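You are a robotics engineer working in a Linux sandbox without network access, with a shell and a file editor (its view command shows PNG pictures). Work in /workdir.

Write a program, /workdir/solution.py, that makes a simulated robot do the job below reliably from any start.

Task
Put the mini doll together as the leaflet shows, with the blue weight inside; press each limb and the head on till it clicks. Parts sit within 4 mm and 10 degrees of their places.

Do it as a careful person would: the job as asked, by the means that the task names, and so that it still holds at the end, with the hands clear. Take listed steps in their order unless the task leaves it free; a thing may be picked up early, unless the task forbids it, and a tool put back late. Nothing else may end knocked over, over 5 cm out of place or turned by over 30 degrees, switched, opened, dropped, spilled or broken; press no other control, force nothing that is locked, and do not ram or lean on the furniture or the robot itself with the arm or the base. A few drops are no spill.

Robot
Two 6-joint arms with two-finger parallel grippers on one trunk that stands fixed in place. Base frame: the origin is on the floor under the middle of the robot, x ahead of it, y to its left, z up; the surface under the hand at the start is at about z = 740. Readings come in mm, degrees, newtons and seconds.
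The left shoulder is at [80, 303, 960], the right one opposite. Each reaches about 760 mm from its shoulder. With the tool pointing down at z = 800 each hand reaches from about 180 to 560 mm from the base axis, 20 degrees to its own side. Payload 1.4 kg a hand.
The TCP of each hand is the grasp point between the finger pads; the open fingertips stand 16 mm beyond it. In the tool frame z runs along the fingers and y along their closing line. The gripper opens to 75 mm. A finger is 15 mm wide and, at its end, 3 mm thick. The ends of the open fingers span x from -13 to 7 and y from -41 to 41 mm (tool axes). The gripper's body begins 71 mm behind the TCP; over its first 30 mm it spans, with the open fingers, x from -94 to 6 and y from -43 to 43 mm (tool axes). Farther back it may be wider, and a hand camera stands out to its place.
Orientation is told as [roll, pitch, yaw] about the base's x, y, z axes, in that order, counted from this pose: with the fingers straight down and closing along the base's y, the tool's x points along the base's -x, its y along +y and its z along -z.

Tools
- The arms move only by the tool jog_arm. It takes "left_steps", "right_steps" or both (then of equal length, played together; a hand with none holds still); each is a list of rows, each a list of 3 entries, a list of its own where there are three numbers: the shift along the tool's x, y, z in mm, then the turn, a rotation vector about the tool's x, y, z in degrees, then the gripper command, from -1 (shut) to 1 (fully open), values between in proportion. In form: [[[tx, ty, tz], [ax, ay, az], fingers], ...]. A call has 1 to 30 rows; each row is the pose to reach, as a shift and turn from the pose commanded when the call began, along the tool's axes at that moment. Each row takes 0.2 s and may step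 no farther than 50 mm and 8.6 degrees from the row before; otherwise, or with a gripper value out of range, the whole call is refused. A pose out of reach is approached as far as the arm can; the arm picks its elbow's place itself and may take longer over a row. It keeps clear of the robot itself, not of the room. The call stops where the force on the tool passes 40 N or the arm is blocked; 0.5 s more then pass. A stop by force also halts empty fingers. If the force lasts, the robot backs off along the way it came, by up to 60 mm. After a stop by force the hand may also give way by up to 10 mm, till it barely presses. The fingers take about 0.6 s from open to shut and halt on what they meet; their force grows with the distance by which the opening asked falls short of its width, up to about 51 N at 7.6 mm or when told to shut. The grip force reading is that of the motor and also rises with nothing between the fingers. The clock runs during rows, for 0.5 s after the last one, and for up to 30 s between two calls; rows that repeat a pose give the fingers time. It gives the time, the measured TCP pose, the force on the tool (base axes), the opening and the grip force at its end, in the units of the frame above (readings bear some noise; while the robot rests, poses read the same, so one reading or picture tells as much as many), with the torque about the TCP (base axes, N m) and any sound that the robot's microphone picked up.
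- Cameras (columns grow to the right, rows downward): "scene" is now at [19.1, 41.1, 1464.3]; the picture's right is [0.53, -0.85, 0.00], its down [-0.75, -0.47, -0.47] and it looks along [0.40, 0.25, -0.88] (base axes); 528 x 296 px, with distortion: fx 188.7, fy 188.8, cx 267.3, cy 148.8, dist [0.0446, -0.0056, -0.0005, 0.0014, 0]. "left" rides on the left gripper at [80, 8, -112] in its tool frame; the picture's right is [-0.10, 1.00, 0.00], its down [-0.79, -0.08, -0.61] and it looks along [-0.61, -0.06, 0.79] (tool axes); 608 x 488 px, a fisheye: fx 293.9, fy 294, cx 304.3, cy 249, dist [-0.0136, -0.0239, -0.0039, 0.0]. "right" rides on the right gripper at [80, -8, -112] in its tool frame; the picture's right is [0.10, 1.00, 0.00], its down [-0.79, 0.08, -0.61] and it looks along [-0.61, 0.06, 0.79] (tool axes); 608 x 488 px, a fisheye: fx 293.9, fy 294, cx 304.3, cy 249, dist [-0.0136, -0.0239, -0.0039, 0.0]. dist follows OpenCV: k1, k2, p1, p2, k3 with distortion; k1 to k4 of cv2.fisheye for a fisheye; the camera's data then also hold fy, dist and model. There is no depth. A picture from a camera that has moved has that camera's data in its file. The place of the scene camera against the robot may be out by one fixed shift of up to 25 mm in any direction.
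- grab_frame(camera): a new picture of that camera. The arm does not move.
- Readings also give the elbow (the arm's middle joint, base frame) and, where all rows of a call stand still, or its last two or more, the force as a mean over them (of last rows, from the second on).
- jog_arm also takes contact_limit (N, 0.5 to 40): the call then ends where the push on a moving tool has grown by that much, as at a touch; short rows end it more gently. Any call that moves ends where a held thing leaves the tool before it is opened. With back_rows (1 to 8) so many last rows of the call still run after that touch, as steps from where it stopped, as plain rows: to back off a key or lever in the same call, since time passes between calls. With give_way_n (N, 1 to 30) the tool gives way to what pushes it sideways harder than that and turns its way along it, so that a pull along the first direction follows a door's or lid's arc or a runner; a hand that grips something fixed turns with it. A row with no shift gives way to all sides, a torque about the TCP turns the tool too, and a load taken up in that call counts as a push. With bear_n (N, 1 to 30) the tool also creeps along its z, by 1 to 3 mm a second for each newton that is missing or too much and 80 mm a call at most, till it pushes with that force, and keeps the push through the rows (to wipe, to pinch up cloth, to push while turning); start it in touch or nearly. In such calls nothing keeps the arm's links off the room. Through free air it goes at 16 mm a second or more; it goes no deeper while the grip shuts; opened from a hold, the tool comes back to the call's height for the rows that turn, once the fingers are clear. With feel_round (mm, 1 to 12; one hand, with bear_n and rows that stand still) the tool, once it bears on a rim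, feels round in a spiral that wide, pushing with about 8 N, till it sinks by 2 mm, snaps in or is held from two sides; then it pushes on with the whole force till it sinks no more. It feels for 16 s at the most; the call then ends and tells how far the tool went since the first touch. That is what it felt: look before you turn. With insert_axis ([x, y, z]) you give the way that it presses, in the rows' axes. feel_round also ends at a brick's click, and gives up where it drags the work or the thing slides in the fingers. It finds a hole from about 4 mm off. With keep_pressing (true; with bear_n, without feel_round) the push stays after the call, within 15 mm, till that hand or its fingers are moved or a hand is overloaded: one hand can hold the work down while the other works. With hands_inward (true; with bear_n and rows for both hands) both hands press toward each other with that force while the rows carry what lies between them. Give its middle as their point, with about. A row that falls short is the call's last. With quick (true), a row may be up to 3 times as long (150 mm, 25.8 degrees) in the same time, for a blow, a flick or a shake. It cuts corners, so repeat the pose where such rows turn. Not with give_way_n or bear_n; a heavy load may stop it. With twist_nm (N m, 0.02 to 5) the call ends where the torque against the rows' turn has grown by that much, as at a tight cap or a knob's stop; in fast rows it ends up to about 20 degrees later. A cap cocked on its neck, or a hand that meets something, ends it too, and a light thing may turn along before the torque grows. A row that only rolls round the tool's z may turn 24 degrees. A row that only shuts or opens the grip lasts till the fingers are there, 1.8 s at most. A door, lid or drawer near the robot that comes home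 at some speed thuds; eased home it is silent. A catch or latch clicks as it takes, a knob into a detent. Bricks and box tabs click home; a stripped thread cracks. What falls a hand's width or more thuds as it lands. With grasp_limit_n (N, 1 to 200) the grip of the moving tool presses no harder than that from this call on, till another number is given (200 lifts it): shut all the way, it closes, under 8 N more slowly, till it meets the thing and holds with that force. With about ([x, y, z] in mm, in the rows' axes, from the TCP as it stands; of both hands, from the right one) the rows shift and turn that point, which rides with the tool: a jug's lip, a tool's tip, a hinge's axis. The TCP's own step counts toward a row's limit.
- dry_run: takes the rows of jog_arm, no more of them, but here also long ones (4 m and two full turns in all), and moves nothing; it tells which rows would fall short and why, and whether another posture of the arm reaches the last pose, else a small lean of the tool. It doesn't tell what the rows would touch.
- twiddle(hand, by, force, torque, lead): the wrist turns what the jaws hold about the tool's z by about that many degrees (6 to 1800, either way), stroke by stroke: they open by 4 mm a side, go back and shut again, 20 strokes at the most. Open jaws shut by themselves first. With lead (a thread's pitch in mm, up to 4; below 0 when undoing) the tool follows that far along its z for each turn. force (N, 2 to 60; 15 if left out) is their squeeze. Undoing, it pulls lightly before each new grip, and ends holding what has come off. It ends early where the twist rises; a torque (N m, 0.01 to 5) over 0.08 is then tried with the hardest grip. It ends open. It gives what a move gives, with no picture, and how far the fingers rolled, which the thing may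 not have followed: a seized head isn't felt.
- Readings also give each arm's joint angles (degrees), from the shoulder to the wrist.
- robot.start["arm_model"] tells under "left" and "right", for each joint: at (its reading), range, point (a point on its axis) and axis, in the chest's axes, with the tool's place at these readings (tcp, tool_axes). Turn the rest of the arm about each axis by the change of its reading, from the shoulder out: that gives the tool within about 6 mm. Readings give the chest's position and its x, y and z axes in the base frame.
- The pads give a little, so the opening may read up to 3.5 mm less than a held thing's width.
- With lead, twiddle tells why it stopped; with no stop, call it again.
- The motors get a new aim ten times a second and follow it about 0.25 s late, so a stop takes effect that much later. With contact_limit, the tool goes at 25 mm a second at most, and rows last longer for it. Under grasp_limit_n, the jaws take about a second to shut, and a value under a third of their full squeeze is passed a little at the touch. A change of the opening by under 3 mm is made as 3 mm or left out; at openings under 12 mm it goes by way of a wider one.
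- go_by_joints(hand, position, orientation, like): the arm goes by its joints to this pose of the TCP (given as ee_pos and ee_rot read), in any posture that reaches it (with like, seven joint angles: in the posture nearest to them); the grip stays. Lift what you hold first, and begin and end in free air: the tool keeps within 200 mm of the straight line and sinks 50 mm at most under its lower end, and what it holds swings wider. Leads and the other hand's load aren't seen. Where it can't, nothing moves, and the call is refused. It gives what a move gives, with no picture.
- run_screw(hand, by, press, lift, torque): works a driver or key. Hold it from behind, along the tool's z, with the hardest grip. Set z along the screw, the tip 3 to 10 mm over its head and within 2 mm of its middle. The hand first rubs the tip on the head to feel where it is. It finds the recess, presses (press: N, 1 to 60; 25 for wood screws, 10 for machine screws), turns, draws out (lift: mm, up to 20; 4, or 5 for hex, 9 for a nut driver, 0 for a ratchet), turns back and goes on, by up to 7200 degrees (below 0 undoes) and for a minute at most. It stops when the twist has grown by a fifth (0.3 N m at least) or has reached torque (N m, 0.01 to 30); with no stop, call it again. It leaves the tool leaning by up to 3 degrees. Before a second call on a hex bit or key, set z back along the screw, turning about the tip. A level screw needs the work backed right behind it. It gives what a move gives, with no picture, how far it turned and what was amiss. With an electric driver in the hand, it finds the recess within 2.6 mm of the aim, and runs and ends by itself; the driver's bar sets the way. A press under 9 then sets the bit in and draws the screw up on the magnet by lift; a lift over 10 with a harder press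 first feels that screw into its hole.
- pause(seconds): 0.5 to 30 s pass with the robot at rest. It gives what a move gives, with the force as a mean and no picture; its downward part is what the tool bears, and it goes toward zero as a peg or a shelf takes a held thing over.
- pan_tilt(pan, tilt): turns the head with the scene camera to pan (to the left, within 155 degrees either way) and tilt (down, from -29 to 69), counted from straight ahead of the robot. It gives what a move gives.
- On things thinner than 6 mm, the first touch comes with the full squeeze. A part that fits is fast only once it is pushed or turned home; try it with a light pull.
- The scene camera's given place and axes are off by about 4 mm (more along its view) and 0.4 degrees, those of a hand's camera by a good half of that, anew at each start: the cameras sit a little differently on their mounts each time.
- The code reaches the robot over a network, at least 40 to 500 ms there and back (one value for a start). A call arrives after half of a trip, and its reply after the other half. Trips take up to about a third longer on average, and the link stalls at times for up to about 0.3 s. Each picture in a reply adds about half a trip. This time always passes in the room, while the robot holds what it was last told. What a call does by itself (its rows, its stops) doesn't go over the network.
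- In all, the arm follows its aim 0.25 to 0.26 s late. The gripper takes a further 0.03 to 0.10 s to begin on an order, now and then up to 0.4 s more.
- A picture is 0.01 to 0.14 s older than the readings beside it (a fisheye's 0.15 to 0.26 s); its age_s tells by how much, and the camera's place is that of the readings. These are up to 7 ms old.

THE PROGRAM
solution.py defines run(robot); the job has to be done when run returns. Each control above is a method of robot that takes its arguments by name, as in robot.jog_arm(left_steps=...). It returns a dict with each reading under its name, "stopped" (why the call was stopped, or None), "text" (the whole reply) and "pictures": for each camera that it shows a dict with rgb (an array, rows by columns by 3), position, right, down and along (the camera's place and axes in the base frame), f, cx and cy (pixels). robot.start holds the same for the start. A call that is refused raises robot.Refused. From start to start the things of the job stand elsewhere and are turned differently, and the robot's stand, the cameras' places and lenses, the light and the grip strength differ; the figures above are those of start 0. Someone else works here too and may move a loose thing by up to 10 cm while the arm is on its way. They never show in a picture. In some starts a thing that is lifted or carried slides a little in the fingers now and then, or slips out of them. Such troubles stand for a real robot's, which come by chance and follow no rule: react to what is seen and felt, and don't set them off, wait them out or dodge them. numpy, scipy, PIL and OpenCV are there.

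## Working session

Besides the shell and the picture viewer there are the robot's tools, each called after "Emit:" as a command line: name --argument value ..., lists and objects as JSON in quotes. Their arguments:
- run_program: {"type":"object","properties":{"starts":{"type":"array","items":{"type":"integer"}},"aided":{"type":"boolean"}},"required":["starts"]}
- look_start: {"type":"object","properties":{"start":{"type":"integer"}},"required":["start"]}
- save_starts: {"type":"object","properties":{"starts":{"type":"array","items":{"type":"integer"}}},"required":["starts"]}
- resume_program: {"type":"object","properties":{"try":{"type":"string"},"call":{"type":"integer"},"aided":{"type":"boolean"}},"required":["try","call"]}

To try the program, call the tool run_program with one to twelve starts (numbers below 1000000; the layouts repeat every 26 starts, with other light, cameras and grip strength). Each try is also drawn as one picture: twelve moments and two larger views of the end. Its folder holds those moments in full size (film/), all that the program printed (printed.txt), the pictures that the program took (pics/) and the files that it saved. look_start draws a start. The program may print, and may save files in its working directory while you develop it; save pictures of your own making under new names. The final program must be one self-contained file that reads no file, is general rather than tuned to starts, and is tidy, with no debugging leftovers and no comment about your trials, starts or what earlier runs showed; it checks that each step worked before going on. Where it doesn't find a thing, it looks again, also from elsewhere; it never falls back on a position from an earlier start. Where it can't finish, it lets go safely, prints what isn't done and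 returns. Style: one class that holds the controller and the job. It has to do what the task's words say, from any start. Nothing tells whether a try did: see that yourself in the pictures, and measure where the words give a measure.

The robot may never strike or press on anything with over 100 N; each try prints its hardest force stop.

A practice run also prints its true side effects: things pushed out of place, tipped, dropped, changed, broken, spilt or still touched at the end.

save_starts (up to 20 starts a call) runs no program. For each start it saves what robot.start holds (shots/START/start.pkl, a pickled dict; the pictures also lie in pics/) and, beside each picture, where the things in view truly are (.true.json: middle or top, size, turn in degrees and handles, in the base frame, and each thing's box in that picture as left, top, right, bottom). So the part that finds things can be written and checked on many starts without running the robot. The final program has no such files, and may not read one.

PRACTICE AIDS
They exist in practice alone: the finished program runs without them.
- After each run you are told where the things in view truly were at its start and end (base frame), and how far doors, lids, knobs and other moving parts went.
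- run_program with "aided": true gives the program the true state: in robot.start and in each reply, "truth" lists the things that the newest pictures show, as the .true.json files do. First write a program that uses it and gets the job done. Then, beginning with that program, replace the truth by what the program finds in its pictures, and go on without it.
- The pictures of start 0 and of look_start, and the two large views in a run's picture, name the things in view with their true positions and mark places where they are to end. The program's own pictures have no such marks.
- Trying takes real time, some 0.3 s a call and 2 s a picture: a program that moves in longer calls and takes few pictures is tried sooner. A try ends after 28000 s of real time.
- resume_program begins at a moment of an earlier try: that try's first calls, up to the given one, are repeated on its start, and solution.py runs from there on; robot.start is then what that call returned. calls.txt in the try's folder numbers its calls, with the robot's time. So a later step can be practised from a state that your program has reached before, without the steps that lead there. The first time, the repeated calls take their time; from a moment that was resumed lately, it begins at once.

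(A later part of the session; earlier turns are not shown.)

```bash
cd /workdir; cat src/a_geometry.py src/b_models.py
```

```text
"""Puts the mini doll together: weight, legs, arms, head and soother.

Millimetres, degrees and newtons throughout. A pose is a 4 x 4 matrix, a twist
is a shift followed by a rotation vector.
"""
from types import SimpleNamespace

import cv2
import numpy as np
from scipy import ndimage
from scipy.interpolate import PchipInterpolator
from scipy.spatial import ConvexHull

RAD = np.pi / 180
TABLE = 740.0
UP = np.array([0.0, 0.0, 1.0])


class Record(SimpleNamespace):
    """Plain data that equals only itself."""
    __eq__, __ne__, __hash__ = object.__eq__, object.__ne__, object.__hash__


# ------------------------------------------------------------------ geometry

def norm(v):
    return np.linalg.norm(v, axis=-1)


def unit(v):
    return np.asarray(v, float) / (norm(v)[..., None] + 1e-12)


def wrap(angle):
    return (angle + 180) % 360 - 180


def azimuth(v):
    return np.arctan2(v[..., 1], v[..., 0]) / RAD


def turn(axis, angle):
    """Pose(s) of a rotation about the x (0), y (1) or z (2) axis."""
    angle = np.asarray(angle, float) * RAD
    i, j = (axis + 1) % 3, (axis + 2) % 3
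    m = np.zeros(angle.shape + (4, 4))
    m[..., axis, axis] = m[..., 3, 3] = 1
    m[..., i, i] = m[..., j, j] = np.cos(angle)
    m[..., j, i] = np.sin(angle)
    m[..., i, j] = -np.sin(angle)
    return m


def shift(*p):
    """Pose(s) of a shift, given as one vector or as x, y, z."""
    p = np.asarray(p[0], float) if len(p) == 1 else np.stack(np.broadcast_arrays(*p), -1)
    m = np.zeros(p.shape[:-1] + (4, 4)) + np.eye(4)
    m[..., :3, 3] = p
    return m


def raised(m, height):
    return shift(0, 0, height) @ m


def inverse(m):
    return np.linalg.inv(m)


def apply(m, p):
    return np.asarray(p, float) @ np.swapaxes(m[..., :3, :3], -1, -2) + (
        m[..., None, :3, 3] if np.ndim(p) > 1 else m[..., :3, 3])


def moved_balls(m, balls):
    """Balls, as rows of x, y, z and radius, at the pose(s) m."""
    centres = apply(m, balls[..., :3])
    return np.concatenate([centres, np.broadcast_to(balls[..., 3:], centres.shape[:-1] + (1,))], -1)


def pose_of(twist):
    m = shift(twist[:3])
    m[:3, :3] = cv2.Rodrigues(np.asarray(twist[3:], float) * RAD)[0]
    return m


def twist_of(m):
    return np.r_[m[:3, 3], cv2.Rodrigues(m[:3, :3].copy())[0].ravel() / RAD]


def about(centre, twist):
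    """Pose that shifts a point and turns about it."""
    return shift(centre) @ pose_of(twist) @ shift(-np.asarray(centre))


def twist_about(centre, m):
    return twist_of(shift(-np.asarray(centre)) @ m @ shift(centre))


def adjoint(m):
    """Takes twists from the frame m to the frame in which m is given."""
    a = np.zeros((6, 6))
    a[:3, :3] = a[3:, 3:] = m[:3, :3]
    a[:3, 3:] = np.cross(m[:3, 3], m[:3, :3].T).T * RAD
    return a


def between(a, b, n):
    """n poses on the straight way from a to b, ending at b."""
    step = twist_of(inverse(a) @ b)
    return np.array([a @ pose_of(step * k / n) for k in range(1, n + 1)])


# ------------------------------------------------------------------ the arms

SIDE = {"left": 1, "right": -1}
OTHER = {"left": "right", "right": "left"}
DOWN = np.diag([-1.0, 1.0, -1.0, 1.0])
JOINT_LOW = np.array([-148, -88, 33, -88, 2, -118.0])
JOINT_HIGH = np.array([173, 118, 175, 88, 178, 118.0])
STIFFNESS = np.array([80, 80, 80, 10, 10, 10.0]) * RAD     # N m per degree
DEAD_BAND = np.array([0.25, 0.5, 0.45, 0.35, 0.42, 0.33])     # lag of a joint by friction
WRIST_TO_TCP = np.array([44, 0, 166.3])
LEVER = np.array([4.19, 0, -0.3])     # the readings make up by so many mm for a degree of error in the wrist's pitch
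OPEN = 75.0
FINGERS, HAND = 44, 69                                     # so many balls cover the fingers, and the whole hand
STAND = np.array([[-300, -428, 800], [165, 428, 872.0]])   # the plate that carries the arms


def tool_pose(point, tilt, heading):
    """Fingers down, tilted towards the heading, closing level across it."""
    return shift(point) @ turn(2, heading) @ turn(1, -np.asarray(tilt)) @ DOWN


def links(hand, q):
    """Frames of the six joints and of the tool."""
    s, q = SIDE[hand], np.moveaxis(np.asarray(q, float), -1, 0)
    frames = [shift(60, 300 * s, 960) @ turn(2, -s * q[0])]
    for step in (shift(20, 0, 0) @ turn(1, q[1]), shift(0, 0, 264) @ turn(1, q[2] - 90),
                 shift(245, 0, 60) @ turn(1, q[3] - 90),
                 shift(0, 0, -74) @ turn(0, s * (q[4] - 90)), turn(2, s * q[5]),
                 DOWN @ shift(WRIST_TO_TCP)):
        frames.append(frames[-1] @ step)
    return frames


def forward(hand, q):
    return links(hand, q)[-1]


def joint_twists(hand, q):
    """Twist about the base's origin of a degree of each joint, as columns."""
    s = SIDE[hand]
    frames = links(hand, q)
    axes = np.array([f[:3, i] * sign for f, i, sign in
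                     zip(frames, (2, 1, 1, 1, 0, 2), (-s, 1, 1, 1, s, s))])
    points = np.array([f[:3, 3] for f in frames[:6]])
    return np.hstack([np.cross(points, axes) * RAD, axes]).T


def backward(hand, tool):
    """Joint angles for the tool pose(s); out of reach, the elbow comes out below its limit."""
    s = SIDE[hand]
    wrist = apply(tool, -WRIST_TO_TCP) - [60, 300 * s, 960]
    swing = azimuth(wrist)
    r = turn(2, -swing) @ tool @ DOWN
    pitch = np.arctan2(r[..., 0, 2], r[..., 2, 2])
    x = np.hypot(wrist[..., 0], wrist[..., 1]) + 74 * np.sin(pitch) - 20
    z = wrist[..., 2] + 74 * np.cos(pitch)
    upper, lower = 264, np.hypot(245, 60)
    bend = np.arccos(np.clip((x * x + z * z - upper ** 2 - lower ** 2) / (2 * upper * lower), -1, 1))
    q2 = (np.arctan2(x, z) - np.arctan2(lower * np.sin(bend), upper + lower * np.cos(bend))) / RAD
    q3 = (bend + np.arctan2(60, 245)) / RAD
    return np.stack([-s * swing, q2, q3, wrap(pitch / RAD - q2 - q3 + 180),
                     90 - s * np.arcsin(np.clip(r[..., 1, 2], -1, 1)) / RAD,
                     s * np.arctan2(r[..., 1, 0], r[..., 1, 1]) / RAD], -1)


def joint_drift(hand, q, way):
    """Change of the joints that would shift the tool by way, if all stayed linear; it is damped at full stretch."""
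    q = np.clip(q, (-170, -90, 19, -120, 15, -170), (175, 130, 180, 120, 165, 170))
    q[..., 2] += 24 / (q[..., 2] - 13.8)
    return 100 * (backward(hand, shift(way / 100) @ forward(hand, q)) - q)


def joint_margin(q):
    return np.minimum(q - JOINT_LOW, JOINT_HIGH - q).min(-1)


def hand_balls(opening):
    """Balls (x, y, z, radius) in the tool frame that cover the hand; the fingers come first."""
    finger = [(4, 1.5, 12.5, 3.6), (3, 2, 7, 4.2), (-2, 2, 7, 4.2), (2.5, 2.5, 0, 4.8), (-6, 2.5, 0, 5.5),
              (2, 3, -9, 5.5), (-6, 3, -9, 6), (-14, 3, -9, 6), (1, 4.5, -20, 7), (-11, 4.5, -20, 7.5),
              (-22, 4, -20, 7), (-1, 7, -33, 9), (-17, 7, -33, 10), (-33, 6, -33, 9), (-3, 11, -50, 12),
              (-24, 11, -50, 13), (-46, 9, -48, 11), (-66, 9, -56, 10), (-86, 9, -62, 10),
              (-4, 11, -65, 11), (-26, 11, -65, 12), (-48, 11, -65, 12)]
    balls = [(x, s * (y + opening / 2), z, r) for s in (1, -1) for x, y, z, r in finger]
    balls += [(x, y, -80, 16) for x in (-8, -32, -56, -80) for y in (-32, -11, 11, 32)]
    balls += [(-44, 0, z, 33) for z in (-105, -135, -165)] + [(-85, 0, -103, 24)]
    balls += [(83, 0, -116, 22), (58, 0, -122, 11), (38, 0, -124, 11), (16, 0, -126, 12), (-4, 0, -128, 12)]
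    return np.array(balls, float)


def arm_balls(hand, q):
    """Balls that cover the upper arm and the forearm."""
    joints = np.stack([frame[..., :3, 3] for frame in links(hand, q)[1:5]], -2)
    blend = np.array([np.interp(np.r_[0:2.01:0.25, 3], range(4), row) for row in np.eye(4)]).T
    centres = blend @ joints
    return np.concatenate([centres, np.full(centres.shape[:-1] + (1,), 42.0)], -1)


def hand_hulls(opening):
    """Planes of the convex pieces of the hand that can hide things, in the tool frame."""
    pieces = [[(x, y, z) for x in (-94, 8) for y in (-50, 50) for z in (-57, -95)],
              [(x, y, z) for x in (-80, -12) for y in (-32, 32) for z in (-95, -230)],
              [(x, y, z) for x in (-20, 72) for y in (-10, 10) for z in (-115, -135)]]
    edge = [(8.5, 17.5, 4), (-2, 17.5, 4), (8.5, -10, 9), (8.5, -57, 25), (-68, -57, 22)]
    for s in (1, -1):
        pieces.append([(x, s * (opening / 2 + y), z) for x, z, thick in edge for y in (-1, thick)])
    return [ConvexHull(p).equations for p in pieces]


# ------------------------------------------------------- shapes of the parts
# The torso, head, weight and soother stand on their origin, with x to the doll's
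# front. A limb has its origin in the mouth of its socket, x away from the torso.

SKIN, WHITE, HAIR, BLUE, TEAL, HOLE, DULL = range(1, 8)
VOXEL = 0.7


def smooth(rows, n):
    k = np.arange(len(rows))
    return PchipInterpolator(k, np.asarray(rows, float))(np.linspace(0, k[-1], n * k[-1] + 1))


def loft(centres, u, v, n):
    """Closed grid of points through rings with these centres and half axes."""
    a = np.arange(n)[:, None] * 2 * np.pi / n
    grid = centres[:, None] + (1 + (np.pi / n) ** 2 / 3) * (np.cos(a) * u[:, None] + np.sin(a) * v[:, None])
    ends = [centres[i] + (grid[i] - centres[i]) * 0.01 for i in (0, -1)]
    return np.concatenate([ends[0][None], grid, ends[1][None]])


def lathe(rows, n):
    """Rings about z from rows of z, half x[, half y[, centre x]]."""
    rows = np.asarray(rows, float).T
    zero = 0 * rows[0]
    return loft(np.c_[rows[3] if len(rows) > 3 else zero, zero, rows[0]],
                np.c_[rows[1], zero, zero], np.c_[zero, rows[min(2, len(rows) - 1)], zero], n)


def egg(centre, radii, n=20):
    a = np.linspace(0.12, np.pi - 0.12, n // 2 + 1)
    return lathe(np.c_[-np.cos(a), np.sin(a)], n) * radii + centre


def stud(seat, radius):
    """A flat boss with its white peg."""
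    rows = [(-10, radius), (-5, radius), (-2.5, radius), (-0.6, radius), (0, radius - 0.6),
            (0, 4.62), (2.4, 4.6), (4.8, 4.6), (7.1, 3.3)]
    return apply(seat @ turn(1, 90), lathe(rows, 28)), [SKIN] * 6 + [WHITE] * 4


HIP = {s: shift(24.55, 15.8 * s, 14.8) @ turn(2, 22.25 * s) for s in (1, -1)}
SHOULDER = {s: shift(2.94, 28.15 * s, 67.9) @ turn(2, 76.64 * s) for s in (1, -1)}


def torso_shape():
    nappy = smooth([(2, 22.83, 25.82), (9.9, 24.13, 27.95), (17.9, 24.79, 28.53),
                    (26.8, 25.75, 29.13), (35.68, 24.98, 28.96)], 3)
    chest = smooth([(35.98, 24.73, 28.31), (44.7, 24.11, 28.04), (55.6, 23.45, 27.19),
                    (66.5, 22.52, 26.55), (74.5, 21.98, 24.87), (80.4, 21.29, 22.99),
                    (85.4, 18.1, 18.48), (88.4, 16.29, 16.03)], 3)
    neck = [(91.4, 13.73, 13.73), (94.3, 13.73, 13.73), (95.3, 12.22, 12.22), (95.3, 11.13, 11.13)]
    body = lathe(np.vstack([nappy, chest, neck]), 72)
    colours = [SKIN] + [WHITE] * len(nappy) + [SKIN] * (len(chest) + 3) + [HOLE]
    return ([(body, colours)] + [stud(seat, 12.24) for seat in HIP.values()]
            + [stud(seat, 10.26) for seat in SHOULDER.values()])


def leg_shape():
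    rows = smooth([(0, 13.50, 13.62, 0), (6.90, 13.74, 13.82, 0), (14.71, 13.92, 13.83, -0.11),
                   (23.56, 13.63, 13.64, -0.14), (32.41, 12.20, 12.36, -0.80), (41.27, 11.16, 11.18, -2.11),
                   (49.19, 10.59, 10.64, -3), (57, 9.27, 9.35, -3.87), (64.91, 8.02, 8.02, -4.92),
                   (72.84, 7.09, 7.32, -5.84)], 4)
    shank = apply(turn(1, 90) @ turn(2, 180), lathe(np.vstack([(0, 4.80, 4.80, 0), rows]), 40))
    return [(shank, [HOLE] + [SKIN] * (len(rows) + 1)),
            (egg((74.51, 0, 3.28), (6.06, 8.77, 16.96), 56), SKIN),
            (egg((75.12, 0, 15.89), (2.97, 8.42, 3.89), 28), SKIN)]


def arm_shape(side):
    rows = smooth([(0, 0, 0, 10.65, 10.68, 0), (7.25, 0, 0, 10.73, 10.82, 0),
                   (14.49, -0.09, 0.04, 10.97, 10.87, 2), (21.74, 0.67, 0.07, 10.52, 10.46, 12),
                   (29.2, 3.01, 0.11, 10.12, 9.94, 40), (29.61, 6.16, 0.24, 9.83, 9.68, 68),
                   (32.79, 18.63, 0.59, 8.42, 8.25, 78), (35.37, 27.95, 0.86, 7.46, 7.16, 80),
                   (36.46, 36.23, 1.29, 6.94, 6.67, 80), (36.36, 41.49, 1.44, 7.05, 8.04, 80)], 4)
    rows = np.vstack([(0, 0, 0, 4.8, 4.8, 0), rows])
    bend, zero = rows[:, 5] * RAD, 0 * rows[:, 0]
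    limb = loft(rows[:, :3], np.c_[-np.sin(bend), np.cos(bend), zero] * rows[:, 3:4],
                np.c_[zero, zero, rows[:, 4]], 36)
    pieces = [(limb, [HOLE] + [SKIN] * len(rows)),
              (egg((36.41, 41.98, 1.39), (7.03, 8.98, 7.89)), SKIN),
              (egg((36.15, 48.15, 1.68), (5.22, 2.28, 9.05)), SKIN),
              (egg((31.09, 44.75, 2.11), (3.77, 2.57, 5.21)), SKIN)]
    return [(grid * [1, -side, 1], colour) for grid, colour in pieces]


def head_shape():
    ball = egg((0, 0, 0), (1, 1, 1), 72)
    x, y, z = np.moveaxis(ball, 2, 0)
    bulge = -0.16 * x * z - 0.55 * z * (1 - z * z) - 0.08 * x * y * y + 0.6 * z * y * y
    skull = ball * ((29.93, 27.18, 30.61) + bulge[..., None]) + (1.12, 0, 36.43)
    pieces = [(lathe(np.c_[[0, 4, 8, 12, 17], np.linspace(17.72, 18.6, 5)], 48), SKIN), (skull, HAIR),
              (egg((9.14, 0, 22.37), (20.44, 22.37, 20.6), 48), SKIN),
              (egg((17.79, 0, 10.72), (6.76, 8.56, 8.96), 24), SKIN),
              (egg((28.52, 0, 27.36), (5.27, 4.53, 3.39), 16), SKIN),
              (egg((32.08, 0, 17.85), (2.96, 4.81, 2.63), 16), SKIN)]
    for s in (1, -1):
        pieces += [(egg((16.36, 10.66 * s, 21.24), (11.3, 10.26, 11.69), 24), SKIN),
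                   (egg((0, 27 * s, 29.83), (4.78, 3.17, 7.06), 24), SKIN)]
    return pieces


def weight_shape():
    return [(lathe([(0, 9.4)] + [(z, 10.35) for z in np.linspace(1, 79.9, 21)] + [(80.9, 9.4)], 36), BLUE)]


def soother_shape():
    rows = [(0, 9.9), (0.6, 10.5), (2.3, 10.5), (2.9, 9.9), (3.1, 5.8), (8, 5.8), (13.6, 5.7), (15, 4.3)]
    return [(lathe(rows, 48), [DULL] * 2 + [TEAL] * 7)]


def mesh_edges(grid, colours):
    """Per edge: middle, the normals and colours of its two faces, length, way across it."""
    beside = np.roll(grid, -1, 1)
    normal = unit(np.cross(beside[1:] - grid[:-1], grid[1:] - beside[:-1]))
    centre = (grid[1:] + grid[:-1] + beside[1:] + beside[:-1]) / 4
    normal *= np.sign(((centre - centre.mean((0, 1))) * normal).sum())
    along = [(grid[1:] + grid[:-1]) / 2, np.roll(normal, 1, 1), normal, colours, colours,
             norm(grid[1:] - grid[:-1]), centre - np.roll(centre, 1, 1)]
    around = [(grid + beside)[1:-1] / 2, normal[:-1], normal[1:], colours[:-1], colours[1:],
              norm(beside - grid)[1:-1], centre[1:] - centre[:-1]]
    return [np.concatenate([x.reshape(-1, *x.shape[2:]) for x in pair]) for pair in zip(along, around)]


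def fill_voxels(model, grid, colours):
    points, labels = [], []
    closed = np.concatenate([grid, grid[:, :1]], 1)
    for a, b, colour in zip(closed, closed[1:], colours[:, 0]):
        band = np.linspace(a, b, int(norm(b - a).max() / VOXEL * 2) + 2)
        steps = int(norm(np.diff(band, axis=1)).max() / VOXEL * 2) + 2
        points.append(np.linspace(band[:, :-1], band[:, 1:], steps).reshape(-1, 3))
        labels.append(np.full(len(points[-1]), colour))
    index = ((np.concatenate(points) - model.corner) / VOXEL).astype(int)
    low, high = index.min(0) - 1, index.max(0) + 2
    piece = np.zeros(high - low, np.uint8)
    piece[tuple((index - low).T)] = np.concatenate(labels)
    piece[ndimage.binary_fill_holes(piece > 0) & (piece == 0)] = np.bincount(colours.ravel()).argmax()
    room = model.voxels[tuple(map(slice, low, high))]
    room[room == 0] = piece[room == 0]


def build_model(pieces, balls):
    """Edges for the outline, voxels for what a part hides, balls for keeping clear of it."""
    pieces = [(grid, np.broadcast_to(np.reshape(colour, (-1, 1)), (len(grid) - 1, grid.shape[1])))
              for grid, colour in pieces]
    columns = [np.concatenate(c) for c in zip(*[mesh_edges(*piece) for piece in pieces])]
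    model = Record(**dict(zip(("point", "normal1", "normal2", "colour1", "colour2", "length", "across"), columns)))
    low, high = model.point.min(0), model.point.max(0)
    model.middle, model.corner = (low + high) / 2, low - 3
    model.radius = norm(model.point - model.middle).max() + 1
    model.voxels = np.zeros(np.ceil((high - low + 6) / VOXEL).astype(int), np.uint8)
    for piece in pieces:
        fill_voxels(model, *piece)
    model.balls = np.array(balls, float)
    solid = model.voxels > 0
    shell = np.random.default_rng(0).permutation(np.argwhere(solid & ~ndimage.binary_erosion(solid)))[:3500]
    model.cloud, model.cloud_colour = model.corner + VOXEL * (shell + 0.5), model.voxels[tuple(shell.T)]
    model.cloud_normal = -unit(np.stack(np.gradient(ndimage.gaussian_filter(solid * 1.0, 1.5)), -1)[tuple(shell.T)])
    model.hull = model.point[ConvexHull(model.point).vertices]
    model.colour = {BLUE: BLUE, TEAL: TEAL}.get(model.colour1[-1], SKIN)
    return model


def build_models():
    pegs = [(*apply(seat, (2, 0, 0)), 6) for seat in (*HIP.values(), *SHOULDER.values())]
    models = {
        "torso": build_model(torso_shape(), [(0, y, z, r) for y in (-4, 4) for z, r in
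                                             ((14, 25), (30, 26), (50, 24), (68, 22))] + [(0, 0, 85, 16)] + pegs),
        "leg": build_model(leg_shape(), [(6, 0, 0, 14), (21, 0, 0, 14), (36, 0, -1, 12), (49, 0, -3, 11),
                                         (61, 0, -4, 9), (73, 0, -4, 9), (74, 0, 11, 9)]),
        "head": build_model(head_shape(), [(1, 0, 36, 31), (0, 0, 8, 19), (16, 0, 20, 19)]),
        "weight": build_model(weight_shape(), [(0, 0, z, 11.5) for z in np.linspace(7, 74, 6)]),
        "soother": build_model(soother_shape(), [(0, 0, 2, 10), (0, 0, 10, 5.5)])}
    head = models["head"]
    head.cloud_colour[head.cloud @ [-0.62, 0, 0.78] < 24] = SKIN
    for name, s in SIDE.items():
        models[name + " arm"] = build_model(arm_shape(s), [
            (5, 0, 0, 11), (16, 0, 0, 11), (28, -3 * s, 0, 10.5), (32, -16 * s, 0, 9),
            (35, -29 * s, 1, 8), (36, -42 * s, 1, 9)])
    for kind, model in models.items():
        model.up, model.long = REST[kind][2, :3], 0 if kind in LIMBS else 2
    return models


ROUND, LIMBS = ("weight", "soother"), ("leg", "left arm", "right arm")
REST = {"torso": np.eye(4), "head": np.eye(4), "weight": np.eye(4), "soother": np.eye(4), "leg": shift(0, 0, 13.6),
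        **{name + " arm": shift(0, 0, 12.4) @ turn(1, 3.5) @ turn(0, 3.4 * s) for name, s in SIDE.items()}}
SPINS = turn(2, np.arange(0, 360, 15))
FALLEN = {"torso": turn(1, 94) @ SPINS, "head": turn(1, 97) @ SPINS, "weight": turn(1, [90]), "soother": turn(1, [113]),
          "leg": np.vstack([turn(1, 4) @ turn(0, [-90, -45, 45, 90]), turn(1, [-90])]),
          "left arm": turn(0, [180]), "right arm": turn(0, [180])}


def ways_to_lie(kind, model, any_way):
    """Poses on a floor at z = 0, turned all round: as the part usually lies, and as it may after a fall."""
    usual = turn(2, np.arange(0, 360, 360 if kind in ROUND else 10)) @ REST[kind]
    fallen = raised(FALLEN[kind], -apply(FALLEN[kind], model.hull)[..., 2].min(1))
    fallen = (turn(2, np.arange(0, 360, 12))[:, None] @ fallen).reshape(-1, 4, 4)
    return np.vstack([usual, fallen]) if any_way else usual


def way_of(model, pose):
    """How a part lies on the table, as a pose over the origin of a floor at z = 0."""
    return shift(*-apply(pose, model.middle)[:2], -TABLE) @ pose


def lies_as_usual(kind, pose):
    return pose[2, :3] @ REST[kind][2, :3] > np.cos(22 * RAD)
```

```bash
cd /workdir; cat src/c_vision.py src/d_plan.py
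```

```text
# -------------------------------------------------------------------- vision

FOCAL = 294.0      # misfits are counted in pixels of a hand camera
GRID = 56          # a patch is compared with a part on so many cells squared
CELLS = np.stack(np.divmod(np.arange(GRID * GRID), GRID), 1)


def soft(x):
    return 1 / (1 + np.exp(-np.clip(x, -30, 30)))


def table_colour(rgb):
    """Median colour of the green table top, or None where too little of it shows."""
    small = cv2.blur(rgb, (5, 5))[::3, ::3].astype(float)
    green = (small[..., 1] > 1.05 * small[..., [0, 2]].max(2)) & (small[..., 1] > 50)
    if green.sum() < 500:
        return None
    return np.median(small[green] / small[green][:, 1:2], 0) * np.median(small[green][:, 1])


def camera_pose(picture):
    z = unit(picture["along"])
    x = unit(np.cross(picture["down"], z))
    pose = shift(picture["position"])
    pose[:3, :3] = np.c_[x, np.cross(z, x), z]
    return pose


def make_view(picture, table):
    """Lens data and, for each colour of the parts, how much each pixel looks like it."""
    view = Record(focal=np.array([picture["f"], picture["fy"]]), centre=np.array([picture["cx"], picture["cy"]]),
                  lens=[*picture["dist"][3::-1], 1], rgb=picture["rgb"])
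    image = (picture["rgb"] * (np.array([0.84, 1, 0.84]) * table[1] / table)).astype(np.float32)
    r, g, b = cv2.split(image)
    view.tone = cv2.merge([0.12 * (r + g + b), r - g, 0.5 * (g - b)])
    r, g, b = cv2.split(cv2.GaussianBlur(image, (0, 0), 0.7))
    red, blue = np.log((r + 4) / (g + 4)), np.log((b + 4) / (g + 4))
    light = (r + g + b) / np.float32(2.68 * table[1])
    skin = np.maximum(soft((red - 0.27) / 0.04) * soft((-blue - 0.14) / 0.05),
                      soft((red - 0.4 * blue - 0.19) / 0.04) * soft((1 - light) / 0.1) * soft((-blue - 0.05) / 0.05))
    grey = soft((0.2 - red) / 0.04) * soft((red + 0.095) / 0.02) * soft((blue + 0.28) / 0.05)
    view.like = {
        SKIN: skin, HAIR: skin,
        WHITE: grey * soft((light - 0.45) / 0.08) * soft((0.12 - blue) / 0.04),
        BLUE: soft((blue - 0.5 * red - 0.07) / 0.025) * soft((blue + 0.03) / 0.025),
        TEAL: soft((0.6 * blue - red - 0.2) / 0.03) * soft((0.08 - blue) / 0.03),
        HOLE: np.clip(0.3 - 0.9 * np.log(light + 0.02), 0, 3) * soft((red - 0.1) / 0.05)}
    view.green = (soft((-red - 0.06) / 0.025) * soft((-blue - 0.04) / 0.03) * soft((red + 0.36) / 0.03)
                  * soft((light - 0.13) / 0.03))
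    view.ground = np.maximum(view.green, soft((red - 0.05) / 0.015) * soft((blue - 0.01) / 0.02))
    shade = np.log(image[..., 0] + 10)
    view.rough = np.minimum(np.abs(shade - cv2.medianBlur(shade, 3)), 0.08)
    view.dark = grey * soft((0.62 - light) / 0.06)
    view.black = grey * soft((0.42 - light) / 0.05)
    return view


def project(view, p):
    """Pixels of points in the camera frame."""
    r = norm(p[..., :2])[..., None] + 1e-9
    t = np.arctan2(r, p[..., 2:])
    return view.centre + view.focal * p[..., :2] / r * np.where(t < 1.45, t * np.polyval(view.lens, t * t), 9)


def rays_of(view, uv):
    """Unit rays in the camera frame through these pixels."""
    xy = (uv - view.centre) / view.focal
    t = r = norm(xy)[..., None] + 1e-9
    for _ in range(6):
        t = r / np.polyval(view.lens, t * t)
    return np.concatenate([xy / r * np.sin(t), np.cos(t)], -1)


def in_picture(view, uv, border=1):
    inside = ((uv > border) & (uv < np.array(view.green.shape[::-1]) - 1 - border)).all(-1)
    return inside & (norm(uv - view.centre) < 301 - border)


def sample(image, uv):
    if uv.ndim == 2:
        return sample(image, uv[:, None])[:, 0]
    uv = uv.astype(np.float32)
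    return cv2.remap(image, uv[..., 0], uv[..., 1], cv2.INTER_LINEAR)


def cast_on_model(model, pose, rays):
    """Distance and colour of what the camera's rays first hit of a part."""
    eye, rays = inverse(pose)[:3, 3], rays @ pose[:3, :3]
    distance, colour = np.full(len(rays), np.inf), np.zeros(len(rays), np.uint8)
    middle = rays @ (model.middle - eye)
    near = np.flatnonzero(norm(model.middle - eye) ** 2 - middle ** 2 < model.radius ** 2)
    if len(near):
        t = middle[near, None] + np.arange(-model.radius, model.radius, 1.2)
        index = ((eye - model.corner + t[..., None] * rays[near, None]) / VOXEL).astype(int)
        index = np.clip(index, 0, np.array(model.voxels.shape) - 1)
        hits = model.voxels[index[..., 0], index[..., 1], index[..., 2]] * (t > 0)
        first = np.arange(len(near)), (hits > 0).argmax(1)
        colour[near] = hits[first]
        distance[near] = np.where(hits[first] > 0, t[first], np.inf)
    return distance, colour


def cast_on_hulls(hulls, rays):
    """Distance at which the camera's rays first enter one of these convex bodies."""
    distance = np.full(len(rays), np.inf)
    for planes in hulls:
        slope = rays @ planes[:, :3].T + 1e-12
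        t = -planes[:, 3] / slope
        enter, leave = np.where(slope < 0, t, -np.inf).max(1), np.where(slope > 0, t, np.inf).min(1)
        distance = np.where((enter < leave) & (enter > 0), np.minimum(distance, enter), distance)
    return distance


def doubled(point, outward, length, colour):
    """Which outline points have another edge just outside them, closer than the voxels can tell."""
    sight, depth = unit(point), norm(point)[:, None]
    out, along = (depth * way @ sight.T for way in (outward, np.cross(outward, sight)))
    return ((out > 0.15) & (out < 1.6) & (np.abs(along) < 0.6 * length) & (outward @ outward.T > 0.8)
            & (colour[:, None] == colour)).any(1)


def outline(view, model, pose, around):
    """The points of a part's outline and markings that should show at this pose."""
    sight = model.point - inverse(pose)[:3, 3]
    facing1, facing2 = (sight * model.normal1).sum(1), (sight * model.normal2).sum(1)
    marking = (model.colour1 != model.colour2) & (facing1 < 0) & (facing2 < 0)
    k = np.flatnonzero(((facing1 * facing2 < 0) | marking) & (model.length > 0.15))
    facing1, facing2, marking, sight = facing1[k], facing2[k], marking[k], unit(sight[k])
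    colour1, colour2, across = model.colour1[k], model.colour2[k], model.across[k]

    tangent = unit(np.cross(across, model.normal1[k] + model.normal2[k]))
    sideways = np.cross(tangent, sight)
    sideways *= np.sign((sideways * across).sum(1) * np.where((colour1 == WHITE) | (colour2 == HOLE), -1, 1))[:, None]
    outward = np.abs(facing2)[:, None] * model.normal1[k] + np.abs(facing1)[:, None] * model.normal2[k]
    outward = unit(np.where(marking[:, None], sideways, outward))
    hole = (colour1 == HOLE) | (colour2 == HOLE)
    colour = np.where(marking, np.where(hole, HOLE, SKIN), np.where(facing1 < 0, colour1, colour2))
    length = model.length[k] * np.abs((tangent * np.cross(outward, sight)).sum(1))

    point, outward = apply(pose, model.point[k]), outward @ pose[:3, :3].T
    depth, rays = norm(point), unit(point + 1.3 * outward)
    distance, behind = np.full(len(k), np.inf), np.zeros(len(k), int)
    for other, place in [(model, pose)] + around.parts + [(m, pose @ p) for m, p in around.riders]:
        d, c = cast_on_model(other, place, rays)
        behind, distance = np.where(d < distance, c, behind), np.minimum(distance, d)
    alike = (behind == colour) | (np.isin(behind, (SKIN, HAIR, HOLE)) & np.isin(colour, (SKIN, HAIR)))
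    swap = (colour == WHITE) & (behind == SKIN)
    colour, behind = np.where(swap, SKIN, colour), np.where(swap, WHITE, behind)
    outward[swap] *= -1
    frontal = -np.maximum(facing1, facing2) / depth > 0.25
    shows = np.where(marking, (distance > depth - 5) & ((behind == WHITE) | hole) & frontal,
                     (distance > depth - 1.5) & ~alike)
    shows &= (cast_on_hulls(around.hulls, rays) > depth) & in_picture(view, project(view, point), 6)
    shows[shows] = ~doubled(point[shows], outward[shows], length[shows], colour[shows])
    shows &= colour != DULL
    by_hand = cast_on_hulls([planes - [0, 0, 0, 5] for planes in around.hulls], rays[shows]) < depth[shows] + 8
    return Record(local=model.point[k][shows], point=point[shows], outward=outward[shows], colour=colour[shows],
                  behind=behind[shows], length=np.minimum(length * FOCAL / depth, 4)[shows], by_hand=by_hand)


def find_edges(view, line, reach):
    """Seeks the edge within so many pixels of each outline point; notes its plane and how sure it is."""
    sight = unit(line.point)
    steps = np.arange(-reach - 5, reach + 5.01, 0.5)
    uv = project(view, sight[:, None] + steps[:, None] * line.outward[:, None] / FOCAL)
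    like = np.zeros(uv.shape[:2], np.float32)
    for colour in np.unique(line.colour):
        like[line.colour == colour] = sample(view.like[colour], uv[line.colour == colour])
    tone, inside = sample(view.tone, uv), in_picture(view, uv)
    rows, j = np.arange(len(sight)), np.arange(8, len(steps) - 8)

    def mean(values, first, last):
        return sum(values[:, j + t] for t in range(first, last + 1)) / (last - first + 1)

    change = mean(tone, -4, -2) - mean(tone, 2, 4)
    within = mean(like, -6, -3)
    score = np.maximum(np.clip(within - mean(like, 3, 6), 0, 1) * norm(change) / (norm(change) + 10),
                       np.clip(within, 0, 1) * 0.5 * soft((norm(change) - 9) / 2)) * inside[:, j - 8] * inside[:, j + 8]
    best = (score * np.exp(-0.5 * (steps[j] / (reach + 1)) ** 2)).argmax(1)
    slope = np.einsum("ijk,ik->ij", tone[:, :-2] - tone[:, 2:], unit(change[rows, best]))
    window = j[best, None] + np.arange(-3, 4)
    window = window[rows, slope[rows[:, None], window - 1].argmax(1), None] + np.arange(-3, 4)
    slope = slope[rows[:, None], window - 1]
    slope = np.clip(slope - 0.4 * slope.max(1, keepdims=True), 0, None) + 1e-9
    line.offset = (slope * steps[window]).sum(1) / slope.sum(1)
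    line.plane = line.outward - line.offset[:, None] / FOCAL * sight
    finger = np.where((line.behind == WHITE)[:, None], sample(view.black, uv), sample(view.dark, uv))
    line.clear = 1 - line.by_hand * mean(finger, 3, 8)[rows, best]
    line.sure = np.clip((score[rows, best] * line.clear - 0.15) / 0.3, 0, 1)


def fit_part(view, model, expected, spread, around, start=None, reaches=(8, 5, 3, 2, 2)):
    """Pose in the camera frame at which a part's outline lies on the picture's edges.

    Twists are taken about the part's middle. Besides the pose, the result holds what
    the picture alone says there (information, gradient) and the share that matches.
    """
    pose = expected if start is None else start
    prior = np.linalg.inv(spread)
    anchor = apply(expected, model.middle)
    for reach in reaches:
        line = outline(view, model, pose, around)
        if len(line.point) < 8:
            return Record(pose=pose, match=0.0, shown=0.0, matched=0.0, oddness=0.0)
        find_edges(view, line, reach)
        scale = max(0.4, reach / 4)
        for power in (1, 1.5, 1.5, None):
            point, middle = apply(pose, line.local), apply(pose, model.middle)
            slope = FOCAL / norm(point)[:, None] * line.plane
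            misfit = (slope * point).sum(1)
            slope = np.c_[slope, np.cross(point - middle, slope) * RAD]
            weight = line.sure * line.length / (1 + (misfit / scale) ** 2) ** (power or 1.5)
            weight /= 6 * scale ** 2 * (1 + (150 / norm(point)) ** 2)
            information, gradient = slope.T @ (slope * weight[:, None]), slope.T @ (weight * misfit)
            away = twist_about(anchor, pose @ inverse(expected))
            if power:
                pose = about(middle, -np.linalg.solve(information + prior, gradient + prior @ away)) @ pose
    shown = (line.length * np.maximum(line.clear, 0.3)).sum()
    matched = (line.sure * line.length * np.exp(-misfit ** 2 / (2 + (120 / norm(point)) ** 2))).sum()
    return Record(pose=pose, information=information, gradient=gradient, shown=shown, matched=matched,
                  match=matched / (shown + 1e-9), oddness=away @ prior @ away)


def patches(view, colour, taken):
    """The free patches of a colour that the table mostly surrounds, each sampled on a grid about its centre."""
    labels = ndimage.label((view.like[colour] > 0.5) & ~taken)[0]
    whites = ndimage.label(ndimage.binary_opening((view.like[WHITE] > 0.5) & ~taken, np.ones((3, 3))))[0]
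    for k in np.flatnonzero(np.bincount(labels.ravel())[1:] > (200 if colour == SKIN else 50)) + 1:
        own = labels == k
        away, size = cv2.distanceTransform((~own).astype(np.uint8), cv2.DIST_L2, 3), np.sqrt(own.sum())
        if view.ground[(away > 2) & (away < 6)].mean() < 0.4:
            continue
        white = np.isin(whites, np.setdiff1d(whites[away < 0.3 * size], whites[away > 0.8 * size]))
        own |= np.isin(labels, np.setdiff1d(labels[ndimage.binary_dilation(white, iterations=2)],
                                            labels[away > 0.8 * size]))
        own = ndimage.binary_fill_holes(own | white) & ~white
        if own.sum() < 40:
            continue
        patch = Record(cell=size / 16, centre=np.argwhere(own).mean(0)[::-1])
        uv = patch.centre + patch.cell * (CELLS + 0.5 - GRID / 2)
        own, white, patch.rough = (sample(cv2.GaussianBlur(x.astype(np.float32), (0, 0), 0.5 * patch.cell), uv)
                                   for x in (own, white, view.rough))
        cover = np.minimum(3, 1 / (own + white + 1e-6))
        patch.own, patch.white, patch.inner = own * cover, white * cover, own > 0.98
        yield patch


def likeness(view, model, poses, patch):
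    """How well the part at these poses looks like the patch, and how far in pixels it is off centre."""
    points = apply(poses, model.cloud)
    index = np.clip((project(view, points) - patch.centre) / patch.cell + GRID / 2, 0, GRID - 1).astype(int)
    facing = (points * (model.cloud_normal @ np.swapaxes(poses[:, :3, :3], 1, 2))).sum(2) < 0
    index = (index[..., 0] * GRID + index[..., 1]) * facing
    order, rows = np.argsort(-norm(points), 1), np.arange(len(poses))[:, None]
    drawn = np.zeros((len(poses), GRID * GRID), np.uint8)
    drawn[rows, index[rows, order]] = model.cloud_colour[order]
    drawn[:, 0] = 0
    white = drawn == WHITE
    own = (drawn > 0) & ~white
    both = (drawn > 0) @ (patch.own + patch.white) + own @ patch.own + white @ patch.white
    score = both / ((drawn > 0).sum(1) + patch.own.sum() + patch.white.sum())
    if patch.inner.sum() > 20:
        rough, hair = patch.rough[patch.inner], drawn[:, patch.inner] == HAIR
        score += 0.04 * unit(hair - hair.mean(1, keepdims=True)) @ unit(rough - rough.mean())
    return score, patch.cell * (patch.own @ CELLS / patch.own.sum() - own @ CELLS / (own.sum(1)[:, None] + 1e-9))


def guess_poses(view, camera, model, ways, patch):
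    """Poses in the camera frame at which a part that lies on the table in these ways covers the patch."""
    middles, uv = apply(ways, model.middle), np.tile(patch.centre, (len(ways), 1))
    for _ in range(2):
        rays = rays_of(view, uv) @ camera[:3, :3].T
        reach = (TABLE + middles[:, 2:] - camera[2, 3]) / np.minimum(rays[:, 2:], -0.1)
        poses = inverse(camera) @ shift(camera[:3, 3] + reach * rays - middles) @ ways
        score, miss = map(np.concatenate, zip(*(likeness(view, model, some, patch)
                                                for some in np.array_split(poses, len(poses) // 40 + 1))))
        uv = uv + miss
    return poses, score


def identify(view, camera, model, ways, patch, around, tries):
    """The best fit of a part to the patch, if it lies in one of these ways."""
    poses, scores = guess_poses(view, camera, model, ways, patch)
    unusual = 0.02 * (ways[:, 2, :3] @ model.up < 0.9)
    best = Record(merit=0.0)
    for _ in range(tries):
        k = (scores - unusual).argmax()
        if scores[k] < 0.72:
            break
        middle, up, axis = apply(poses[k], model.middle), camera[2, :3], poses[k, :3, model.long]
        spread = np.diag([3.0] * 3 + [4.0] * 3) ** 2
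        spread[:3, :3] += 0.06 ** 2 * np.outer(middle, middle)
        spread[3:, 3:] += 10 ** 2 * (np.outer(up, up) + np.outer(axis, axis) * (unusual[k] > 0))
        fit = fit_part(view, model, poses[k], spread, around, reaches=(6, 4, 3, 2))
        if tries > 1 and fit.match > 0.3:
            fit = fit_part(view, model, poses[k], spread, around, fit.pose, (5, 3, 2))
        fit.likeness = likeness(view, model, fit.pose[None], patch)[0][0]
        fit.merit = fit.likeness + 0.4 * (fit.match - 1) - 0.004 * fit.oddness - unusual[k]
        best = fit if fit.merit > best.merit else best
        scores[(poses[:, :3, :3] * poses[k, :3, :3]).sum((1, 2)) > 2.7] = 0
    return best


# ------------------------------------------------------ room, grasps and jobs

MAP_CORNER, MAP_CELL = np.array([-100.0, -900.0]), 10.0
MAP = np.dstack([np.moveaxis(np.indices((120, 180)), 0, 2) * MAP_CELL + MAP_CORNER, np.full((120, 180), TABLE)])
TALL = TABLE + 275      # whatever stands on the table and is no part is taken to reach so high


def map_room(shots, balls):
    """From pictures with their cameras' poses: distances to the edge of the bare table and to tall things."""
    votes = np.zeros((2,) + MAP.shape[:2])
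    for camera, view in shots:
        points, things = apply(inverse(camera), MAP), moved_balls(inverse(camera), balls)
        uv = project(view, points)
        hidden = (norm(things[:, :3]) ** 2 - (unit(points) @ things[:, :3].T) ** 2 < (things[:, 3] + 10) ** 2).any(-1)
        hidden |= (box_gap(camera[:3, 3] + (MAP - camera[:3, 3]) * (1 - 110 / (camera[2, 3] - TABLE)), STAND) < 20)
        weight = in_picture(view, uv, 4) * ~hidden * (1 - sample(view.dark, uv)) * (400 / norm(points)) ** 3
        votes += weight * (np.array([sample(view.ground, uv), sample(view.green, uv)]) - 0.5)
    under = (norm(MAP[..., None, :2] - balls[:, :2]) < balls[:, 3] + 25).any(-1)
    flat, bare = (ndimage.binary_closing((v > 0.02) | under, iterations=2) for v in votes)
    flat = ndimage.binary_opening(flat, iterations=2)
    top = np.zeros(flat.shape, np.uint8)
    if flat.any():
        cv2.fillConvexPoly(top, cv2.convexHull(np.argwhere(flat)[:, ::-1].astype(np.int32)), 1)
    tall = ndimage.binary_opening((top > 0) & ~flat & (votes[0] < 0), iterations=4)
    tall = ndimage.binary_dilation(tall, iterations=8, mask=~flat)
    tall[-1, -1] = True
    return Record(edge=ndimage.distance_transform_edt(bare) * MAP_CELL - 5, flat=flat,
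                  tall=ndimage.distance_transform_edt(~tall) * MAP_CELL - 5)


def on_map(field, points):
    index = np.moveaxis((points[..., :2] - MAP_CORNER) / MAP_CELL, -1, 0)
    return ndimage.map_coordinates(field, index.reshape(2, -1), order=1, mode="nearest").reshape(index.shape[1:])


def box_gap(points, box):
    return norm(np.maximum(np.maximum(box[0] - points, points - box[1]), 0))


def stand_gap(balls):
    """Least gap of each set of balls, those of the arm apart, to the plate and the mounts that carry the arms."""
    centres, radii = balls[..., :3], balls[..., 3]
    plate = box_gap(np.maximum(centres, STAND[0] * UP - 1000 * (1 - UP)), STAND)
    mounts = np.hypot(centres[..., 0] - 60, np.abs(centres[..., 1]) - 300) - 64
    gaps = np.minimum(plate, np.where(centres[..., 2] < 1000, mounts, np.inf)) - radii
    return np.where(radii < 40, gaps, np.inf).min(-1)


def ball_gaps(balls, others, from_above=False):
    """Least gap between each set of balls and each of the others; from above, also on the way down."""
    if balls.ndim > 2 and len(balls) > 1 and balls.size * len(others) > 2e6:
        return np.concatenate([ball_gaps(half, others, from_above) for half in np.array_split(balls, 2)])
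    balls, others = balls.astype(np.float32), others.astype(np.float32)
    x, y, z = (balls[..., k, None] - others[:, k] for k in range(3))
    z = np.maximum(z, 0) if from_above else z
    return (np.sqrt(x * x + y * y + z * z) - balls[..., 3:]).min(-2) - others[:, 3]


def arm_gaps(balls, others, from_above=False):
    """Least gap between the balls of two hands with their arms, which the robot keeps farther apart."""
    balls, others = (b + (0, 0, 0, 20) * (b[..., 3:] > 40) for b in (balls, others))
    return ball_gaps(balls, others, from_above).min(-1)


TILTS = np.r_[-32:41:8, 44:65:4, 72]
# For each kind: the opening, the point of the tool that takes it, how near the fingertips may come to
# the table, and lines through it that can be pinched (point, direction, whether it can be pressed on so).
HOLDS = {
    "torso": (OPEN, (-2, 0, 0), 3, [((0, 0, z), (0, 0, 1), True) for z in (44, 52, 60)]),
    "head": (OPEN, (0, 0, 6), 3, [((1, 0, 38), (0, 0, 1), True)]),
    "weight": (48, (1, 0, 9), 3, [((0, 0, 73), (0, 0, 1), True), ((0, 0, 42), (0, 0, 1), False)]),
    "soother": (32, (2, 0, 10), 6, [((0, 0, 11), (0, 0, 1), True)]),
    "leg": (50, (1, 0, 9), 3, [((44, 0, -2.4), (1, 0, 0), True), ((51, 0, -3.2), (1, 0, 0), True),
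                               ((18, 0, 0), (1, 0, 0), False), ((63, 0, -4.5), (1, 0, 0), False)]),
    **{name + " arm": (42, (1, 0, 9), 3, [((x, 0, 0), (1, 0, 0), True) for x in (12, 15)] + [
        ((x, -y * s, 0.8), (0.2, -0.98 * s, 0), False) for x, y in ((33, 20), (36, 36))]) for name, s in SIDE.items()}}
SETTLES = {"torso": 15, "head": 15, "weight": 6, "soother": 45, "leg": 18, "left arm": 84, "right arm": 84}
HAPHAZARD = 7


def grasps_of(kind, model, lying):
    """Tool poses, in its own frame, that take a part which lies so on the table; their costs; which are firm.

    For the sake of reach there are also makeshift grasps, askew or with the very tips.
    """
    opening, pinch, floor, lines = HOLDS[kind]
    if kind in ROUND and not lies_as_usual(kind, lying):
        floor, lines = 2, [((0, 0, 41 if kind == "weight" else 13.5), (0, 0, 1), kind == "soother")]
    tools, cost, firm = [], [], []
    for point, direction, is_firm in lines:
        direction = lying[:3, :3] @ direction
        if abs(direction[2]) < 0.7 and kind != "head":
            headings, skews = azimuth(direction) + np.array([0, 180]), (0, -15, 15)
        elif kind in ROUND + ("head",):
            headings, skews = azimuth(lying[:3, 0]) + np.arange(0, 360, 15), (0,)
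        else:
            headings, skews = azimuth(lying[:3, 1 if kind == "torso" else 2]) + np.array([0, 180]), (0, -12, 12, 90)
        for skew in skews:
            for tips in (0, 3.5):
                makeshift = (abs(skew) > 12) + (tips > 0)
                tilts = np.repeat(TILTS[TILTS > (30 if tips else -90)], len(headings))
                tools.append(tool_pose(apply(lying, point) + 0.5 * tips * UP, tilts, np.resize(headings + skew, len(tilts)))
                             @ shift(-np.array(pinch) - tips * UP))
                cost.append(0.3 * ((tilts - 24) / 40) ** 2 + 0.4 * makeshift + 0.15 * (not is_firm))
                firm.append(np.full(len(tilts), is_firm and not makeshift))
    tools, balls = np.concatenate(tools), hand_balls(opening)
    heights = apply(tools, balls[:, :3])[..., 2] - balls[:, 3] - TABLE
    lift = np.maximum(floor - heights[:, :FINGERS].min(1), 0)
    tools = inverse(lying) @ raised(tools, lift)
    free = (heights[:, FINGERS:].min(1) + lift > 4.5) & (ball_gaps(moved_balls(tools, balls), model.balls).min(1) > 1.5)
    if kind == "torso":
        free &= ball_gaps(moved_balls(tools, hand_balls(52)), model.balls[-4:]).min(1) > 0
    return Record(tools=tools[free], cost=np.concatenate(cost)[free], firm=np.concatenate(firm)[free])


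def landings_of(kind, hull, grasps, rest):
    """For each grasp: the best tool pose for laying the part in this way, in the part's frame, and its cost.

    Where the hand can't hold it so, the part is tipped and settles by itself; from a cost of HAPHAZARD on it may not.
    """
    balls = hand_balls(HOLDS[kind][0])
    ways = np.concatenate([np.broadcast_to(rest, (1,) + grasps.shape),
                           tool_pose((0, 0, 0), np.arange(-56, 73, 4), 0)[:, None] @ inverse(grasps)])
    turned = ways @ inverse(rest)
    yaw = np.arctan2(turned[..., 1, 0] - turned[..., 0, 1], turned[..., 0, 0] + turned[..., 1, 1]) / RAD
    ways = turn(2, -yaw) @ ways
    ways[..., :2, 3] = (apply(rest, hull.mean(0)) - ways[..., :3, :3] @ hull.mean(0))[..., :2]
    ways[..., 2, 3] = [-(up @ hull[::3].T).min(-1) for up in ways[..., 2, :3]]
    ways[0] = rest
    tipped = np.arccos(np.clip(turned[..., 2, 2], -1, 1)) / RAD
    settles = SETTLES[kind] if lies_as_usual(kind, rest) else 5
    cost = np.where(tipped < settles, 0.3 * (tipped > 0.1) + tipped / 25, HAPHAZARD + tipped / 90)
    tools = ways @ grasps
    heights = tools[..., 2, :3] @ balls[:, :3].T + tools[..., 2, 3:] - balls[:, 3]
    cost[(heights[..., :FINGERS].min(-1) < 1) | (heights[..., FINGERS:].min(-1) < 4)] = np.inf
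    cost[(tools[..., 2, 2] > -0.25) | (tilt_of(tools) < -57)] = np.inf
    cost += 2 * np.clip(np.abs(tools[..., 2, 1]) - 0.2, 0, 1) + np.clip(-36 - tilt_of(tools), 0, 20) / 20
    return inverse(rest) @ tools[cost.argmin(0), np.arange(len(grasps))], cost.min(0)


def tilt_of(tools):
    """How far the fingers lean from straight down; above 0 where the camera is underneath."""
    return np.arctan2(-tools[..., 2, 0], -tools[..., 2, 2]) / RAD


NECK = 95.3
RUN_UP = 24
MOUTH = shift(35.6, 0, 17.6) @ turn(1, 90)
ON_NECK = shift(0, 0, 87.4)


def lane_of(job, tools):
    """Tool poses at the seat and at the start of the way in, as far as that isn't just above."""
    return shift(np.outer(np.unique([0, max(job.entry + RUN_UP - 70 * job.out[2], 0)]), job.out))[:, None] @ tools


def list_jobs(models):
    """The leaflet's steps. Seats are in the torso's frame, and out is the way by which a part leaves its seat.

    A part enters so far before its seat, with so much play; sweep covers it on its way in. Samples are typical poses
    of the hand that brings it, and tilts the least and the best for that hand. Holds are the poses of the hand that
    steadies the doll meanwhile.
    """
    def fan(points, tilts, headings):
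        return tool_pose(np.array(points)[:, None, None], np.array(tilts)[:, None], headings).reshape(-1, 4, 4)

    def from_above(kind, rank, seats, entry, z):
        return Record(kind=kind, rank=rank, seats=seats, out=UP, entry=entry, play=0.8, tilts=(-20, 16),
                      samples=fan([(0, 0, z)], (8, 32), np.arange(0, 360, 60)), holds=None)

    def limb(kind, rank, seat, side, point, tilts):
        holds = fan([(0, 0, z) for z in (44, 52, 60)], (56, 62), side * np.array([79, 85, 90, 96])) @ shift(2, 0, -5)
        return Record(kind=kind, rank=rank, seats=seat[None], out=seat[:3, 0], entry=7.1, play=0.8, tilts=tilts,
                      samples=seat @ fan([point], (44, 48), 180), holds=holds, sample_holds=holds[[17, 18, 22]])

    behind_head = np.vstack([fan([(-38, 0, 120), (-35, 0, 137)], (32, 44, 56), s * np.array([90, 105, 120, 135]))
                             @ shift(-2, 39.5 * s, -7) for s in (1, -1)])
    jobs = [from_above("weight", 0, raised(SPINS, 24), NECK - 24, 125),
            *[limb("leg", 1, HIP[s], s, (53, 0, 5.5), (42, 56)) for s in (1, -1)],
            *[limb(name + " arm", 2, SHOULDER[s], s, (20, 0, 7), (42, 50)) for name, s in SIDE.items()],
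            from_above("head", 3, ON_NECK[None], 7.9, 135),
            Record(kind="soother", rank=4, seats=ON_NECK @ MOUTH @ SPINS, out=np.array([1.0, 0, 0]), entry=4, play=1.6,
                   tilts=(-90, 60), samples=fan([(52, 0, 114)], [66], np.array([160, 180, 200])),
                   holds=behind_head, sample_holds=behind_head[[9, 10, 33, 34]])]
    for job in jobs:
        way_in = shift(np.outer([0, job.entry + RUN_UP], job.out)) @ job.seats[0]
        job.sweep = moved_balls(way_in, models[job.kind].balls).reshape(-1, 4)
    return jobs
```

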